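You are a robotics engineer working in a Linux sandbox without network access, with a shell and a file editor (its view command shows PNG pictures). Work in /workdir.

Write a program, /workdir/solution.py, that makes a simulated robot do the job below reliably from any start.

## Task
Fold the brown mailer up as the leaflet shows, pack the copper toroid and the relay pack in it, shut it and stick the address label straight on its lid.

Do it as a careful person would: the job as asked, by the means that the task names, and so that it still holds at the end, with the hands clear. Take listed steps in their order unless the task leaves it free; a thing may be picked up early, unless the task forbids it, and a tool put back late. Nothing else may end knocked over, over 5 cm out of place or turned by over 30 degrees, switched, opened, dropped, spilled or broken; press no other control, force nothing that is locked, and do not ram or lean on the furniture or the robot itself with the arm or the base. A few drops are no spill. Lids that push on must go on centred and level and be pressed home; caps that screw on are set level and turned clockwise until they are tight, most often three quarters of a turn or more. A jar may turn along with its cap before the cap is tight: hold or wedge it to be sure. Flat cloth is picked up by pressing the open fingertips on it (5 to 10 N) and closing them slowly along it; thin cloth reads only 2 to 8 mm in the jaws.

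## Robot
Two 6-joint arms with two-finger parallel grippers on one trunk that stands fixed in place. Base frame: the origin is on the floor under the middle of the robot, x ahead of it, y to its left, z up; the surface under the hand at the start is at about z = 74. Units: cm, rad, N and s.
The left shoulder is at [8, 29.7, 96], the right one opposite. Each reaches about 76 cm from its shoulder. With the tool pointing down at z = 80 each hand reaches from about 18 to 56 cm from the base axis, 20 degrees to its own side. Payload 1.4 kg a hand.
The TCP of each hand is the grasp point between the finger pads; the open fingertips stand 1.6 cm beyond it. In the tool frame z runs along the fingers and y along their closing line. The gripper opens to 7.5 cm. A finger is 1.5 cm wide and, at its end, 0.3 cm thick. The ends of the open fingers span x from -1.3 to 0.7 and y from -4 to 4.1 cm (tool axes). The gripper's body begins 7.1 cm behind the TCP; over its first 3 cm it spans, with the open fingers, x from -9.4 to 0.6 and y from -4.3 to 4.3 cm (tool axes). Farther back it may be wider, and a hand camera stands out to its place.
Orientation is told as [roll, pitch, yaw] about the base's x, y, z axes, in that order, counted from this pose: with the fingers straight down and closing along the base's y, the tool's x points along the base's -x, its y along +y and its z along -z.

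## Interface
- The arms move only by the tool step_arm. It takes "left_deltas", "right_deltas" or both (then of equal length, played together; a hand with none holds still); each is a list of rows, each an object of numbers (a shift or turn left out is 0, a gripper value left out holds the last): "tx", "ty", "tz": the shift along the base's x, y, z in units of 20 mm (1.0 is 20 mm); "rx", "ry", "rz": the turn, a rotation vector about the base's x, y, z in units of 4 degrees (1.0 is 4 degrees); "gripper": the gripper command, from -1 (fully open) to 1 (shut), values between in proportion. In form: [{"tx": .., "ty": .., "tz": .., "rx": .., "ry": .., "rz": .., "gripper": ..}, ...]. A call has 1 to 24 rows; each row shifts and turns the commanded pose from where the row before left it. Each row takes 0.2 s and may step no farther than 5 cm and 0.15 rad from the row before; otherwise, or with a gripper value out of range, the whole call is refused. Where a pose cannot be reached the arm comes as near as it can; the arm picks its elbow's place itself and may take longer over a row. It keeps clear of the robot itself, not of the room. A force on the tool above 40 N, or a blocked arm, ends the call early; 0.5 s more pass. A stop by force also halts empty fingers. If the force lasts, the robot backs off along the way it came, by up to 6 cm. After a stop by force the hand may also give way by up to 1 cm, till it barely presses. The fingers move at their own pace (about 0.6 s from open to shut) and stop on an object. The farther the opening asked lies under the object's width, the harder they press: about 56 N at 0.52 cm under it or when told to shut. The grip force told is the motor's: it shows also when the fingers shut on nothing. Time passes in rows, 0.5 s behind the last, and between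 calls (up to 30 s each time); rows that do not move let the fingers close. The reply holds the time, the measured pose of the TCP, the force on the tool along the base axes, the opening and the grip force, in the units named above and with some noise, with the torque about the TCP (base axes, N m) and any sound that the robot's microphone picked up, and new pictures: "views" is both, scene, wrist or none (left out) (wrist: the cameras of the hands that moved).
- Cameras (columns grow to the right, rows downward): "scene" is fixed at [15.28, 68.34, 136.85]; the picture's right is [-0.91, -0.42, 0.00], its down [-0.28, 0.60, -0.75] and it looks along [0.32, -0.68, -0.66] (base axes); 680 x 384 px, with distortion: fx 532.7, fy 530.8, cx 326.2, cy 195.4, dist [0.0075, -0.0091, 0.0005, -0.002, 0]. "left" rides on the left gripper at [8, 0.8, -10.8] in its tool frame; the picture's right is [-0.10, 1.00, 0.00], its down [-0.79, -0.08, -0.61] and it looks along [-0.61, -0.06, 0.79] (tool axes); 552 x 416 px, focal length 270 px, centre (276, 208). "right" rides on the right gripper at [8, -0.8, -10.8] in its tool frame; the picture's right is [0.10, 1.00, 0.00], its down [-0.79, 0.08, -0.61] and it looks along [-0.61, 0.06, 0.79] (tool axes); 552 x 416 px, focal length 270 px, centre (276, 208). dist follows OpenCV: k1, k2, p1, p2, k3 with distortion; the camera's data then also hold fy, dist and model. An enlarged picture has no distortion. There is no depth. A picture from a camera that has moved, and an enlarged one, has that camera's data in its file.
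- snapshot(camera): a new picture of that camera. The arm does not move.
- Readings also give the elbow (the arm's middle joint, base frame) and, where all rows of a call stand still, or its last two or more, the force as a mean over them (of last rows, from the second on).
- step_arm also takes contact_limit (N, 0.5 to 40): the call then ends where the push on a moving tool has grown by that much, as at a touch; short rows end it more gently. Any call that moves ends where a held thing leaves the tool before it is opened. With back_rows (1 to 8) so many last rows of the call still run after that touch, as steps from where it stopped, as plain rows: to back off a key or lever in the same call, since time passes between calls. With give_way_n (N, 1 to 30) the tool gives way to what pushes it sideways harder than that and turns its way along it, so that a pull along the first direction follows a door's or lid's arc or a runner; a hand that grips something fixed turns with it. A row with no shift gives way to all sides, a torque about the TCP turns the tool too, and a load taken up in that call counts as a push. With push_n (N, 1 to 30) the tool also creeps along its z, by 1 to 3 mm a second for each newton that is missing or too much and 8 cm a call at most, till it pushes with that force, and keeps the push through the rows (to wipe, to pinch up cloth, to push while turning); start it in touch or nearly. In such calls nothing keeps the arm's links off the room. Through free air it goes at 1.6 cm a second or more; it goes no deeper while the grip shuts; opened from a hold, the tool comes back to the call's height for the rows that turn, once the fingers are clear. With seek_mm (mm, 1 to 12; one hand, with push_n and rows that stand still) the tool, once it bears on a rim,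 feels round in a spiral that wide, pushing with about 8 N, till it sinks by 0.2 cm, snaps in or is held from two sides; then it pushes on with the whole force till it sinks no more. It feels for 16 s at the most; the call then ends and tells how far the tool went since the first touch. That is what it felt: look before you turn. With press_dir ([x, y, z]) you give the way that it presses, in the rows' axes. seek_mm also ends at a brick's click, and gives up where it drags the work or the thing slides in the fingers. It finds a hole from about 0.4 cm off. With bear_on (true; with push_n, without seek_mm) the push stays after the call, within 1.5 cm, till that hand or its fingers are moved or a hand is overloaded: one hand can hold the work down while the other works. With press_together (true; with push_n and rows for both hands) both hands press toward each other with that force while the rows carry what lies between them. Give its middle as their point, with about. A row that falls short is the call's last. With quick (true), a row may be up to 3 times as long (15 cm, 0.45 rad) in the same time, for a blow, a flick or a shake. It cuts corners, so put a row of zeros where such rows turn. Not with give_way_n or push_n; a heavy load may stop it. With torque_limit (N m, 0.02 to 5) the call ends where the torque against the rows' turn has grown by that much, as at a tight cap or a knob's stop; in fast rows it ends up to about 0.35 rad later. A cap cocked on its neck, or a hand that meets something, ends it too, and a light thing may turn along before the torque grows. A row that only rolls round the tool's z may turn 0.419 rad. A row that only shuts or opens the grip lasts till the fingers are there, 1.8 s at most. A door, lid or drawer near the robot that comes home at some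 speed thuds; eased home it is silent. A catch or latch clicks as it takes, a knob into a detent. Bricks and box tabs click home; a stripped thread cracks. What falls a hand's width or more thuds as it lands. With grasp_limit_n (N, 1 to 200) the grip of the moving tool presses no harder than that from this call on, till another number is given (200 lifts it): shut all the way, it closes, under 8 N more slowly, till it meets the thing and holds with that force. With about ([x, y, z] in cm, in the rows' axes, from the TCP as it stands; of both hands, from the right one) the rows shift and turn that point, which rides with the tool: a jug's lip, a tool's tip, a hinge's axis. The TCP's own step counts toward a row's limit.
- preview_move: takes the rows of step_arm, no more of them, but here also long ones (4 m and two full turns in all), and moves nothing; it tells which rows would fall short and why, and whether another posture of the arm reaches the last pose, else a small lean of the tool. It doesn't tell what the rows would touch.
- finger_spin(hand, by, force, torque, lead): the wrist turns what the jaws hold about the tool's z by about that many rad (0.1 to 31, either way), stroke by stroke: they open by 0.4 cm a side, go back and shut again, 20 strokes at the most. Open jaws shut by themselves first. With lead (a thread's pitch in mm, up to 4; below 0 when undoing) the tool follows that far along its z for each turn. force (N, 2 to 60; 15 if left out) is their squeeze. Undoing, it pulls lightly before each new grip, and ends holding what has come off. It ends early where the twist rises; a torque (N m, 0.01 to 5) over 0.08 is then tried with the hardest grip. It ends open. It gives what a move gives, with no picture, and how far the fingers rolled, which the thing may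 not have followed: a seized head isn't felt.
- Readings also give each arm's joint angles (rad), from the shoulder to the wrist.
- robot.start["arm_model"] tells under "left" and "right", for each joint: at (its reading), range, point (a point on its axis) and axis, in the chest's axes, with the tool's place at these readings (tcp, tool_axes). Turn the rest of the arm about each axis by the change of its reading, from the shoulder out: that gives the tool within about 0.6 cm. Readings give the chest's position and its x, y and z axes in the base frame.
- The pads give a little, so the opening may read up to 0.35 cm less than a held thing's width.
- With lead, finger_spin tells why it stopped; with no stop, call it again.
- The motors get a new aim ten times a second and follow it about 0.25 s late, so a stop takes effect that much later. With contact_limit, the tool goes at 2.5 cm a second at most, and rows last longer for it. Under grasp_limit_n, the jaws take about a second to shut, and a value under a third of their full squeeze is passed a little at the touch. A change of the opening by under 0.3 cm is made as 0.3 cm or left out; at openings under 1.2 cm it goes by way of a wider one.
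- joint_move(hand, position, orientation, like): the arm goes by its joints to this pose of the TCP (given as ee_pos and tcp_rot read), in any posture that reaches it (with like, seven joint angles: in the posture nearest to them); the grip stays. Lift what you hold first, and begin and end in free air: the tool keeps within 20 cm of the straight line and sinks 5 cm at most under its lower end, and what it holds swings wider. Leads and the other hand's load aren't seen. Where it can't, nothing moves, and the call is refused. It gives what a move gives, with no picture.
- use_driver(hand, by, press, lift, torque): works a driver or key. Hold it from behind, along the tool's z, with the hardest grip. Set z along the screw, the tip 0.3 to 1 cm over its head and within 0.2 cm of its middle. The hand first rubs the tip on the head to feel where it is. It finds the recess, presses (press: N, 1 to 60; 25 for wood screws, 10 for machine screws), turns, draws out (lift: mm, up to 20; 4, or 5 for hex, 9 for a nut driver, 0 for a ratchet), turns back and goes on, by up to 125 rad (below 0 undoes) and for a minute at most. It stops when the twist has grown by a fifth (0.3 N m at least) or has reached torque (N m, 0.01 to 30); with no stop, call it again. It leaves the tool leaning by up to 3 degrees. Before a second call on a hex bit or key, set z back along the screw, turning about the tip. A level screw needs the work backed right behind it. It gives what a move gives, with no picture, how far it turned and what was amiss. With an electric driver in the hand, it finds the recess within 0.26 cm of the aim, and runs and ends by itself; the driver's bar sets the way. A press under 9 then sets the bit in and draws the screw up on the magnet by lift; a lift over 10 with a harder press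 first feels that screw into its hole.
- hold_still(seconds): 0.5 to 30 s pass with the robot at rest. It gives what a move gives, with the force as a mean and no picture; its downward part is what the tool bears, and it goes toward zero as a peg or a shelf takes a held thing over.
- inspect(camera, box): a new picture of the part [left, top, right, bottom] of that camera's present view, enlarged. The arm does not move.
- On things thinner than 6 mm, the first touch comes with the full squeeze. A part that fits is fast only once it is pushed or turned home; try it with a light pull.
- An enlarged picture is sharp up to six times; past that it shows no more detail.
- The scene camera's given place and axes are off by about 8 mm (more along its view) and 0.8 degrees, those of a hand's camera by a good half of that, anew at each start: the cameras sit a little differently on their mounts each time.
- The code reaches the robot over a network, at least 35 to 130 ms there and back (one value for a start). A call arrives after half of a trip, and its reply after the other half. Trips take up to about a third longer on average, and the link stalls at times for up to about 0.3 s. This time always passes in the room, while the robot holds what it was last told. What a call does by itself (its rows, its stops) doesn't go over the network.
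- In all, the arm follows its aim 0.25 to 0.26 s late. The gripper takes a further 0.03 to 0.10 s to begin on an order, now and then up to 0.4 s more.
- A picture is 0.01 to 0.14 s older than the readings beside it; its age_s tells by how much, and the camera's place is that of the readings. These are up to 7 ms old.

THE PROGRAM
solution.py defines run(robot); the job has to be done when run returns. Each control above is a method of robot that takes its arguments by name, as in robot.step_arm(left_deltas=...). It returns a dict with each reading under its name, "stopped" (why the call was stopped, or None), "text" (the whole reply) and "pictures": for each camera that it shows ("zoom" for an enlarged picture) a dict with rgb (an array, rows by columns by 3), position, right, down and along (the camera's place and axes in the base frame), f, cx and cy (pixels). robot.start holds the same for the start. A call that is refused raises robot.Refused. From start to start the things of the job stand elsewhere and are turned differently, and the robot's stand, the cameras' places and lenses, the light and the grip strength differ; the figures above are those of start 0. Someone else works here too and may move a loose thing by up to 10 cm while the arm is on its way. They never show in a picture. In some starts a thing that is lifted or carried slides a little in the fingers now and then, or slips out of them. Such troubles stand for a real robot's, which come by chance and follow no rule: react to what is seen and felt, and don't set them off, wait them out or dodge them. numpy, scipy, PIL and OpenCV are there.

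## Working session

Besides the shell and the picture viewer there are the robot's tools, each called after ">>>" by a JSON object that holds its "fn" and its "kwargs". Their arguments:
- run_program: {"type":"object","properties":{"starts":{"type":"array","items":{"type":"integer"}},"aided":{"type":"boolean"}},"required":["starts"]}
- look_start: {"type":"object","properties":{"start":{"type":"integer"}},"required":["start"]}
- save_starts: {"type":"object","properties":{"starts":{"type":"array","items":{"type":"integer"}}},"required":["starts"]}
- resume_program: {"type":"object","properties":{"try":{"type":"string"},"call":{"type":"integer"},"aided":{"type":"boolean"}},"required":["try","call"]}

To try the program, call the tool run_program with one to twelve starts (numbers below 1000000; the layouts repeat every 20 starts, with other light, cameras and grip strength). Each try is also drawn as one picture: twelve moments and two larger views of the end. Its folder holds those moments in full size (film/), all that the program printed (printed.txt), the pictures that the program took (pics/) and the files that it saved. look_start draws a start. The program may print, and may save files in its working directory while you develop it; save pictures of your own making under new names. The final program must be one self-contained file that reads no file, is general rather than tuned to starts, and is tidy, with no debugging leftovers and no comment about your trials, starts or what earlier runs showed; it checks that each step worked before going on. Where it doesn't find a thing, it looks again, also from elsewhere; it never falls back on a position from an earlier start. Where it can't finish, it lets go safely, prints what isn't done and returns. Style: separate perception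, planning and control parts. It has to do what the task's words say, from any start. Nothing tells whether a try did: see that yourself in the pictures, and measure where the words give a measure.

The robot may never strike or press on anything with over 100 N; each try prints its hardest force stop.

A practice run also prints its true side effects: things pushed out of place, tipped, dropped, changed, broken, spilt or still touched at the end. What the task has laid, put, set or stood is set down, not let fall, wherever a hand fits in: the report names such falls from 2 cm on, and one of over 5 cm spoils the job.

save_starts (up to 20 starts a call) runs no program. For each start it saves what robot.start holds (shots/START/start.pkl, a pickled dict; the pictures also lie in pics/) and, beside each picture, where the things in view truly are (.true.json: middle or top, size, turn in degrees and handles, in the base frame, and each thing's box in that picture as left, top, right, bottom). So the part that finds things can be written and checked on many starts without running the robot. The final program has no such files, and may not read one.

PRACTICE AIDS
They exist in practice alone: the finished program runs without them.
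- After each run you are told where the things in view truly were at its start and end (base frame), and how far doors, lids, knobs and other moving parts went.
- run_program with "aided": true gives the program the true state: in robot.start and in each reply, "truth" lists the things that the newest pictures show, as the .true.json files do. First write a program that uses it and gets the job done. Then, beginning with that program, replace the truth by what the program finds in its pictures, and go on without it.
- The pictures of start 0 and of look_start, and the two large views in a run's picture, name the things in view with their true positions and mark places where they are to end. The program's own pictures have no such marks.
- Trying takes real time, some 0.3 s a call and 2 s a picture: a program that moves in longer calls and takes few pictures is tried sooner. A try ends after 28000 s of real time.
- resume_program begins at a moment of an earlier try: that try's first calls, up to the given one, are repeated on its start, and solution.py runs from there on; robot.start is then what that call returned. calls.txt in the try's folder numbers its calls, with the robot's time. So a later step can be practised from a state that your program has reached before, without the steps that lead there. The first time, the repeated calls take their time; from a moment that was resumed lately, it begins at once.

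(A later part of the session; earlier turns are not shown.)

>>> {"fn": "resume_program", "kwargs": {"try": "086_start14", "call": 341, "aided": true}}

```text
start 14: the program ran to its end; ended at 632 s after 39 calls; force stops 0; side effects: none; picture: runs/087_start14/film.png
truly, at the start (base frame, cm): brown mailer middle [38.2, 2.4, 74.1], turned -85.0 degrees; copper toroid middle [48.5, 26.3, 74.8], turned 20.0 degrees; brown mailer inside top [38.6, 2.4, 74.3], turned -85.0 degrees; relay pack middle [32.5, 27.2, 74.8], turned -124.0 degrees; address label middle [57.9, -29.0, 81.6], turned -109.0 degrees; brown mailer left wall top middle [36.9, 17.1, 74.1], turned to -0.0 degrees (shut 90.0, open 0.0); brown mailer left inner wall middle [36.7, 20.1, 74.1], turned to -0.0 degrees (shut 90.0, open 0.0); brown mailer left outer wall middle [37.2, 14.0, 74.1], turned to -0.0 degrees (shut 90.0, open 0.0); brown mailer right front ear middle [32.0, -8.7, 74.1], turned to -0.0 degrees (shut 90.0, open 0.0); brown mailer left front ear middle [30.2, 12.1, 74.1], turned to -0.0 degrees (shut 90.0, open 0.0); brown mailer front wall middle [31.0, 1.7, 74.1], turned to 0.0 degrees (shut 90.0, open 0.0); brown mailer left back ear middle [44.5, 13.4, 74.1], turned to 0.0 degrees (shut 90.0, open 0.0); brown mailer right outer wall middle [39.3, -9.2, 74.1], turned to -0.0 degrees (shut 90.0, open 0.0); brown mailer right wall top middle [39.5, -12.4, 74.1], turned to -0.0 degrees (shut 90.0, open 0.0); brown mailer right inner wall middle [39.8, -15.4, 74.1], turned to -0.0 degrees (shut 90.0, open 0.0); brown mailer left lid wing middle [51.8, 13.3, 74.1], turned to 0.0 degrees (shut 90.0, open 0.0)
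truly, at the end (base frame, cm): brown mailer middle [25.5, -4.1, 83.7], turned 139.0 degrees; copper toroid middle [48.5, 26.3, 74.8], turned 20.0 degrees; brown mailer inside top [25.9, -3.9, 83.7], turned 139.0 degrees; relay pack middle [32.5, 27.2, 74.8], turned -124.0 degrees; address label middle [57.9, -29.0, 81.6], turned -109.0 degrees; brown mailer lid middle [37.5, -4.9, 82.4], turned to 3.7 degrees (shut 90.0, open 0.0); brown mailer left lid wing middle [37.3, -7.3, 90.1], turned to 85.9 degrees (shut 90.0, open 0.0); brown mailer back wall middle [31.1, -1.8, 83.3], turned to 72.3 degrees (shut 90.0, open 0.0); brown mailer left wall top middle [30.6, -8.5, 91.4], turned to 82.1 degrees (shut 90.0, open 0.0); brown mailer tuck flap middle [41.7, -9.3, 81.6], turned to 54.2 degrees (shut 90.0, open 0.0); brown mailer front wall middle [24.6, -9.3, 83.3], turned to 89.8 degrees (shut 90.0, open 0.0); brown mailer left inner wall middle [28.6, -6.7, 91.4], turned to 97.1 degrees (shut 90.0, open 0.0); brown mailer left back ear middle [31.0, -4.2, 91.7], turned to 89.2 degrees (shut 90.0, open 0.0); brown mailer left outer wall middle [28.5, -6.7, 92.1], turned to 89.5 degrees (shut 90.0, open 0.0); brown mailer right lid wing middle [35.8, -5.9, 74.6], turned to 87.5 degrees (shut 90.0, open 0.0); brown mailer right wall top middle [28.8, -7.0, 74.5], turned to 89.6 degrees (shut 90.0, open 0.0)
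truly, parts that move: brown mailer left wall top turns from 90 (shut) to 0 (open) degrees: -0 at the start, -0 to 82.1 on the way, 82.1 at the end; brown mailer left inner wall turns from 90 (shut) to 0 (open) degrees: -0 at the start, -0 to 97.1 on the way, 97.1 at the end; brown mailer left outer wall turns from 90 (shut) to 0 (open) degrees: -0 at the start, -0 to 89.5 on the way, 89.5 at the end; brown mailer right front ear turns from 90 (shut) to 0 (open) degrees: -0 at the start, -0 to -0 on the way, -0 at the end; brown mailer left front ear turns from 90 (shut) to 0 (open) degrees: -0 at the start, -0 to -0 on the way, -0 at the end; brown mailer front wall turns from 90 (shut) to 0 (open) degrees: 0 at the start, 0 to 89.8 on the way, 89.8 at the end; brown mailer left back ear turns from 90 (shut) to 0 (open) degrees: 0 at the start, 0 to 89.2 on the way, 89.2 at the end; brown mailer right outer wall turns from 90 (shut) to 0 (open) degrees: -0 at the start, -0 to 90.5 on the way, 89.5 at the end
1 start [36.0, -0.1, 74.1] -91.0 0 fw=89 lbe=89 llw=85 lwt=82 lid=1 rbe=89 riw=93 rlw=87 row=89 rwt=85 tf=54
2 look n 115 box 35.84 -0.25 -91.2 true [36.0, -0.1, 74.1] -91.0 0 back=69/68 front=89/88 lbe=89/89 lg=85/85 lid=1/1 rbe=89/89 ri=93/93 ro=89/88 rt=85/85 rg=87/87 tuck=54/54 t 590.7
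left holder tip [ 7.89 -2.47  6.28] [ 7.84 -2.3   6.16] [0.8, -1.2, 14.5]
3 held [36.0, 0.0, 74.1] -91.0 0 bw=69 fw=89 lbe=89 llw=85 lid=1 rbe=90 riw=90 rlw=87 row=90 rwt=89 tf=54
   at [78, 6] lag [ 0.15 -0.04  0.79] more 0.1 {'lid': 12, 'back': 72}
4 lid0 [35.7, 0.2, 74.3] -89.0 1 bw=72 fw=89 lbe=89 llw=85 lid=11 rbe=90 riw=89 rlw=87 row=90 rwt=89 tf=54
   at [90, 12] lag [0.08 0.84 0.87] more -1.0 {'lid': 4, 'back': 72}
5 lid1 [25.5, -4.1, 83.7] 139.0 98 bw=72 fw=89 lbe=89 llw=85 lid=3 rbe=89 riw=89 rlw=87 row=89 rwt=89 tf=54
   at [92, 26] lag [0.22 1.14 1.24] more -1.0 {'lid': 4, 'back': 72}
6 lid2 [25.5, -4.1, 83.7] 139.0 98 bw=72 fw=89 lbe=89 llw=85 lid=3 rbe=89 riw=89 rlw=87 row=89 rwt=89 tf=54
   at [92, 40] lag [0.18 0.7  0.98] more -1.0 {'back': 72, 'lid': 4}
7 lid3 [25.5, -4.1, 83.7] 139.0 98 bw=72 fw=89 lbe=89 llw=85 lid=3 rbe=89 riw=89 rlw=87 row=89 rwt=89 tf=54
CHECKPOINT lid40 call 367
8 released [25.5, -4.1, 83.7] 139.0 98 bw=72 fw=89 lbe=89 liw=97 llw=85 low=89 lwt=82 lid=3 rlw=87 rwt=89 tf=54
[-0.67 -0.77 -1.37]
9 lid_55 [25.5, -4.1, 83.7] 139.0 98 bw=72 fw=89 lbe=89 liw=97 llw=85 low=89 lwt=82 lid=3 rlw=87 rwt=89 tf=54
[-0.64 -0.69 -1.17]
10 lid_70 [25.5, -4.1, 83.7] 139.0 98 bw=72 fw=89 lbe=89 liw=97 llw=85 low=89 lwt=82 lid=3 rbe=89 rlw=87 tf=54
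[-0.74 -0.57 -1.19]
11 lid_80 [25.5, -4.1, 83.7] 139.0 98 bw=72 fw=89 lbe=89 liw=97 llw=85 low=89 lwt=82 lid=3 rbe=89 rlw=87 tf=54
12 after [25.5, -4.1, 83.7] 139.0 98 bw=72 fw=89 lbe=89 liw=97 llw=85 low=89 lwt=82 lid=3 rlw=87 rwt=89 tf=54
   CHEAT box [35.84 -0.25] -91.2
13 look n 0 box 25.50 -4.10 139.0 true [25.5, -4.1, 83.7] 139.0 98 back=72/72 front=89/88 lbe=89/89 li=97/97 lo=89/88 lt=82/81 lg=85/85 lid=3/3 rt=89/89 rg=87/87 tuck=54/54 t 631.4
CHECKPOINT lid call 380
```

```bash
cd /workdir; ls; ls runs | tail -5; wc -l src/*.py exp/dev.py exp/skills.py
```

```text
an1.py
an10.py
an11.py
an12.py
an13.py
an14.py
an15.py
an16.py
an17.py
an18.py
an19.py
an2.py
an20.py
an3.py
an4.py
an5.py
an6.py
an7.py
an8.py
an9.py
build.py
calfit.py
calmodel.py
coll.pkl
collx.npy
exp
geo0.py
kp.py
last.sh
lay.py
mont.py
old
pics
reach.py
rect.py
runs
shots
solution.py
src
start0
v
083_start14
084_start14
085_start14
086_start14
087_start14
  165 src/00_head.py
   86 src/10_mailer.py
  272 src/20_belief.py
  136 src/30_reach.py
   79 src/32_routes.py
  235 src/35_strokes.py
  226 src/36_pushes.py
  201 src/40_control.py
  283 src/50_folding.py
   73 exp/dev.py
   36 exp/skills.py
 1792 total
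```

```bash
cd /workdir; cat src/00_head.py src/10_mailer.py
```

```text
"""Folds a roll-end mailer, packs it, shuts it and labels it. Units: cm, rad, N, s."""
import math
import re

import cv2
import numpy as np
from scipy.optimize import least_squares
from scipy.spatial import cKDTree
from scipy.spatial.transform import Rotation

# ---------------------------------------------------------------- geometry

X, Y, Z = np.eye(3)
TOOL_DOWN = np.diag([-1.0, 1.0, -1.0])
TABLE_Z = 74.0
TIP = 1.6  # the fingertips stand this far beyond the TCP
HANDS = ("left", "right")
OTHER = {"left": "right", "right": "left"}
rad, deg = np.radians, np.degrees


class Trouble(Exception):
    """A step did not work out."""


def vec(*values):
    return np.array(values, float)


def unit(v):
    v = np.asarray(v, float)
    return v / np.linalg.norm(v)


def rot(rotvec):
    """Rotation matrix of a rotation vector."""
    return cv2.Rodrigues(np.asarray(rotvec, float))[0]


def rotvec(matrix):
    return Rotation.from_matrix(matrix).as_rotvec()


def pose(position=(0, 0, 0), rotation=np.eye(3)):
    """Homogeneous transform."""
    t = np.eye(4)
    t[:3, :3] = rotation
    t[:3, 3] = position
    return t


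def inv(t):
    return pose(-t[:3, :3].T @ t[:3, 3], t[:3, :3].T)


def apply(t, points):
    return np.asarray(points, float) @ t[:3, :3].T + t[:3, 3]


def turn_about(point, turn):
    """Transform that turns by a rotation vector about a point."""
    r = rot(turn)
    return pose(point - r @ point, r)


def blend(a, b, share):
    """The pose that lies a share of the way from a to b."""
    turn = rotvec(b[:3, :3] @ a[:3, :3].T)
    return pose(a[:3, 3] + share * (b[:3, 3] - a[:3, 3]), rot(share * turn) @ a[:3, :3])


def gap(a, b):
    """Distance and angle between two poses."""
    return np.linalg.norm(a[:3, 3] - b[:3, 3]), np.linalg.norm(rotvec(a[:3, :3] @ b[:3, :3].T))


def wrap(angle):
    return (angle + math.pi) % (2 * math.pi) - math.pi


def inside_polygon(polygon, points):
    a, b = polygon[:, :2], np.roll(polygon[:, :2], -1, 0)
    x, y = points[:, :1], points[:, 1:2]
    crossing = (b[:, 0] - a[:, 0]) * (y - a[:, 1]) / (b[:, 1] - a[:, 1] + 1e-12) + a[:, 0]
    return np.sum(((a[:, 1] > y) != (b[:, 1] > y)) & (x < crossing), 1) % 2 == 1


def aimed(up, camera):
    """Tool axes with the wrist toward `up` from the fingertips and the camera's side toward `camera`."""
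    along = -unit(up)
    side = unit(camera - along * (camera @ along))
    return np.c_[side, np.cross(along, side), along]


def placed(axes, point, own):
    """The tool pose with these axes that puts a point of the tool frame on a given point."""
    return pose(point - axes @ np.asarray(own, float), axes)


def heading(angle):
    return vec(math.cos(angle), math.sin(angle), 0)


def read_pose(reply, hand):
    angles = Rotation.from_euler("xyz", reply[hand + "_tcp_rot"])
    return pose(reply[hand + "_ee_pos"], angles.as_matrix() @ TOOL_DOWN)


class Kinematics:
    """Forward and inverse kinematics of one arm, in the base frame."""

    JOINTS = [0, 1, 3, 4, 5, 6]
    STIFFNESS = vec(80, 80, 80, 10, 10, 10) * 100  # N cm / rad
    FLEX = 0.14  # share of a joint's give that its reading does not show
    LONGEST_LEAD = 9.5  # with its command farther off, an arm counts as blocked

    def __init__(self, start, hand):
        model = start["arm_model"][hand]
        chest = pose(start["chest position"], np.array(start["chest axes"]).T)
        pick = lambda key: np.array(model[key], float)[self.JOINTS]
        self.hand = hand
        self.rest = pick("at")
        self.limits = pick("range")
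        self.points = apply(chest, pick("point"))
        self.axes = np.array([unit(chest[:3, :3] @ a) for a in pick("axis")])
        tool = Rotation.from_matrix(np.array(model["tool_axes"]).T).as_matrix()
        self.tool = chest @ pose(model["tcp"], tool)

    def angles(self, reply):
        return np.array(reply[self.hand + "_joint angles"])[self.JOINTS]

    def chain(self, q):
        """Tool pose, and a point and the axis of each joint."""
        t, points, axes = np.eye(4), [], []
        for point, axis, turn in zip(self.points, self.axes, q - self.rest):
            points.append(apply(t, point))
            axes.append(t[:3, :3] @ axis)
            t = t @ turn_about(point, axis * turn)
        return t @ self.tool, np.array(points), np.array(axes)

    def jacobian(self, q):
        tool, points, axes = self.chain(q)
        return tool, np.vstack([np.cross(axes, tool[:3, 3] - points).T, axes.T])

    def solve(self, target, seed, steps=30):
        """Joint angles nearest to the target within the limits, and the miss in cm."""
        q = np.array(seed, float)
        weight = vec(1, 1, 1, 15, 15, 15)
        for _ in range(steps):
            tool, jac = self.jacobian(q)
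            miss = weight * np.r_[target[:3, 3] - tool[:3, 3], rotvec(target[:3, :3] @ tool[:3, :3].T)]
            if np.linalg.norm(miss) < 0.01:
                break
            jac = jac * weight[:, None]
            step = np.linalg.solve(jac.T @ jac + 0.5 * np.eye(6), jac.T @ miss)
            step *= min(1.0, 0.5 / np.abs(step).max())
            q = np.clip(q + step, *self.limits.T)
        return q, np.linalg.norm(miss)

    def lead(self, q, force, at=(0, 0, TIP)):
        """How far the soft joints' commands must lie beyond q for the fingertips to push with a force."""
        tool, points, axes = self.chain(q)
        levers = np.cross(axes, apply(tool, at) - points)
        lead = levers @ force / self.STIFFNESS * (1 + self.FLEX)
        return lead * min(1.0, self.LONGEST_LEAD / (np.linalg.norm(lead @ levers) + 1e-9))
# ---------------------------------------------------------------- the mailer's shape
# Its frame: origin under the middle of the base, x to the right, y to the back, z up.

CARD = 0.15
HALF_LENGTH, HALF_WIDTH, HEIGHT = 8.83, 4.55, 5.62
SIDES = {"left": -1, "right": 1}


def _mirrored(half):
    return half + [(-u, v) for u, v in reversed(half)]


def _panels():
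    """name: (parent, point on the hinge, hinge axis, outline when flat)."""
    notch = [(1.1 * math.cos(a), -10.2 + 1.1 * math.sin(a)) for a in rad([0, 25, 50, 77])]
    tuck = [(5.07 + 2.2 * math.cos(a), 21.82 + 2.2 * math.sin(a)) for a in rad([0, 22.5, 45, 67.5, 90])]
    panels = {
        "base": (None, (0, 0), X, _mirrored([(8.83, -4.55), (8.83, 4.55)])),
        "front": ("base", (0, -4.55), -X, _mirrored(notch[::-1] + [(8.6, -10.2), (8.6, -4.55)])),
        "back": ("base", (0, 4.55), X, _mirrored([(8.6, 4.55), (8.6, 10.17)])),
        "lid": ("back", (0, 10.17), X, _mirrored([(7.8, 10.17), (7.8, 18.98)])),
        "tuck": ("lid", (0, 18.88), X, _mirrored([(7.27, 18.88)] + tuck)),
    }
    ear = [(8.5, 4.9), (12.25, 4.9), (12.66, 5.3), (12.66, 8.39), (10.2, 9.85), (8.5, 9.97)]
    wing = [(7.7, 10.45), (8.6, 10.6), (9.6, 11.08), (10.64, 11.92), (11.6, 13.0), (12.44, 14.2), (12.44, 16.62),
            (7.7, 18.42)]
    for side, s in SIDES.items():
        def add(name, parent, outline, hinge):
            points = [(s * u, v) for u, v in outline]
            panels[side + " " + name] = (parent, (s * hinge, 0), -s * Y, points[::s])
        add("outer", "base", [(8.83, -4.72), (14.52, -4.72), (14.52, 4.72), (8.83, 4.72)], 8.83)
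        add("top", side + " outer", [(14.44, -4.3), (15.11, -4.3), (15.11, 4.3), (14.44, 4.3)], 14.44)
        add("inner", side + " top", [(15.11, -4.28), (20.58, -4.02), (20.58, 4.02), (15.11, 4.28)], 15.11)
        add("back ear", "back", ear, 8.5)
        add("front ear", "front", [(u, -v) for u, v in reversed(ear)], 8.5)
        add("wing", "lid", wing, 7.7)
    return {name: (parent, vec(*hinge, CARD / 2), axis, np.array([(u, v, CARD / 2) for u, v in outline]))
            for name, (parent, hinge, axis, outline) in panels.items()}


PANELS = _panels()
PANEL_NAMES = list(PANELS)
HINGES = PANEL_NAMES[1:]


def panel_poses(angles):
    """For each panel, the transform from the flat blank to its place at these hinge angles."""
    poses = {"base": np.eye(4)}
    for name in HINGES:
        parent, point, axis, _ = PANELS[name]
        angle = angles.get(name, 0.0)
        poses[name] = poses[parent] @ turn_about(point, axis * angle) if angle else poses[parent]
    return poses


def family(name):
    """A panel and all that hang on it."""
    return [name] + [member for child in HINGES if PANELS[child][0] == name for member in family(child)]


def _scatter(outline, spacing=0.8):
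    edge = [a + (b - a) * share for a, b in zip(outline, np.roll(outline, -1, 0))
            for share in np.arange(0, 1, spacing / np.linalg.norm(b - a))]
    low, high = outline.min(0), outline.max(0)
    grid = np.array([(u, v, low[2]) for u in np.arange(low[0], high[0], spacing) for v in np.arange(low[1], high[1], spacing)])
    return np.vstack([edge, grid[inside_polygon(outline, grid)]])


PANEL_POINTS = {name: _scatter(panel[3]) for name, panel in PANELS.items()}


def mailer_points(angles, names=PANEL_NAMES):
    """Points all over the named panels at these hinge angles."""
    poses = panel_poses(angles)
    return np.vstack([apply(poses[name], PANEL_POINTS[name]) for name in names])


def lies_flat(spot, angles):
    """Whether this spot of the blank still lies on the table."""
    poses, point = panel_poses(angles), vec(*spot, CARD / 2)[None]
    return any(inside_polygon(PANELS[name][3], point)[0] and apply(poses[name], point)[0, 2] < 0.6 for name in PANELS)


def slope(angles, name):
    """How far a panel has turned from the table."""
    return 0.0 if name == "base" else angles[name] + slope(angles, PANELS[name][0])
```

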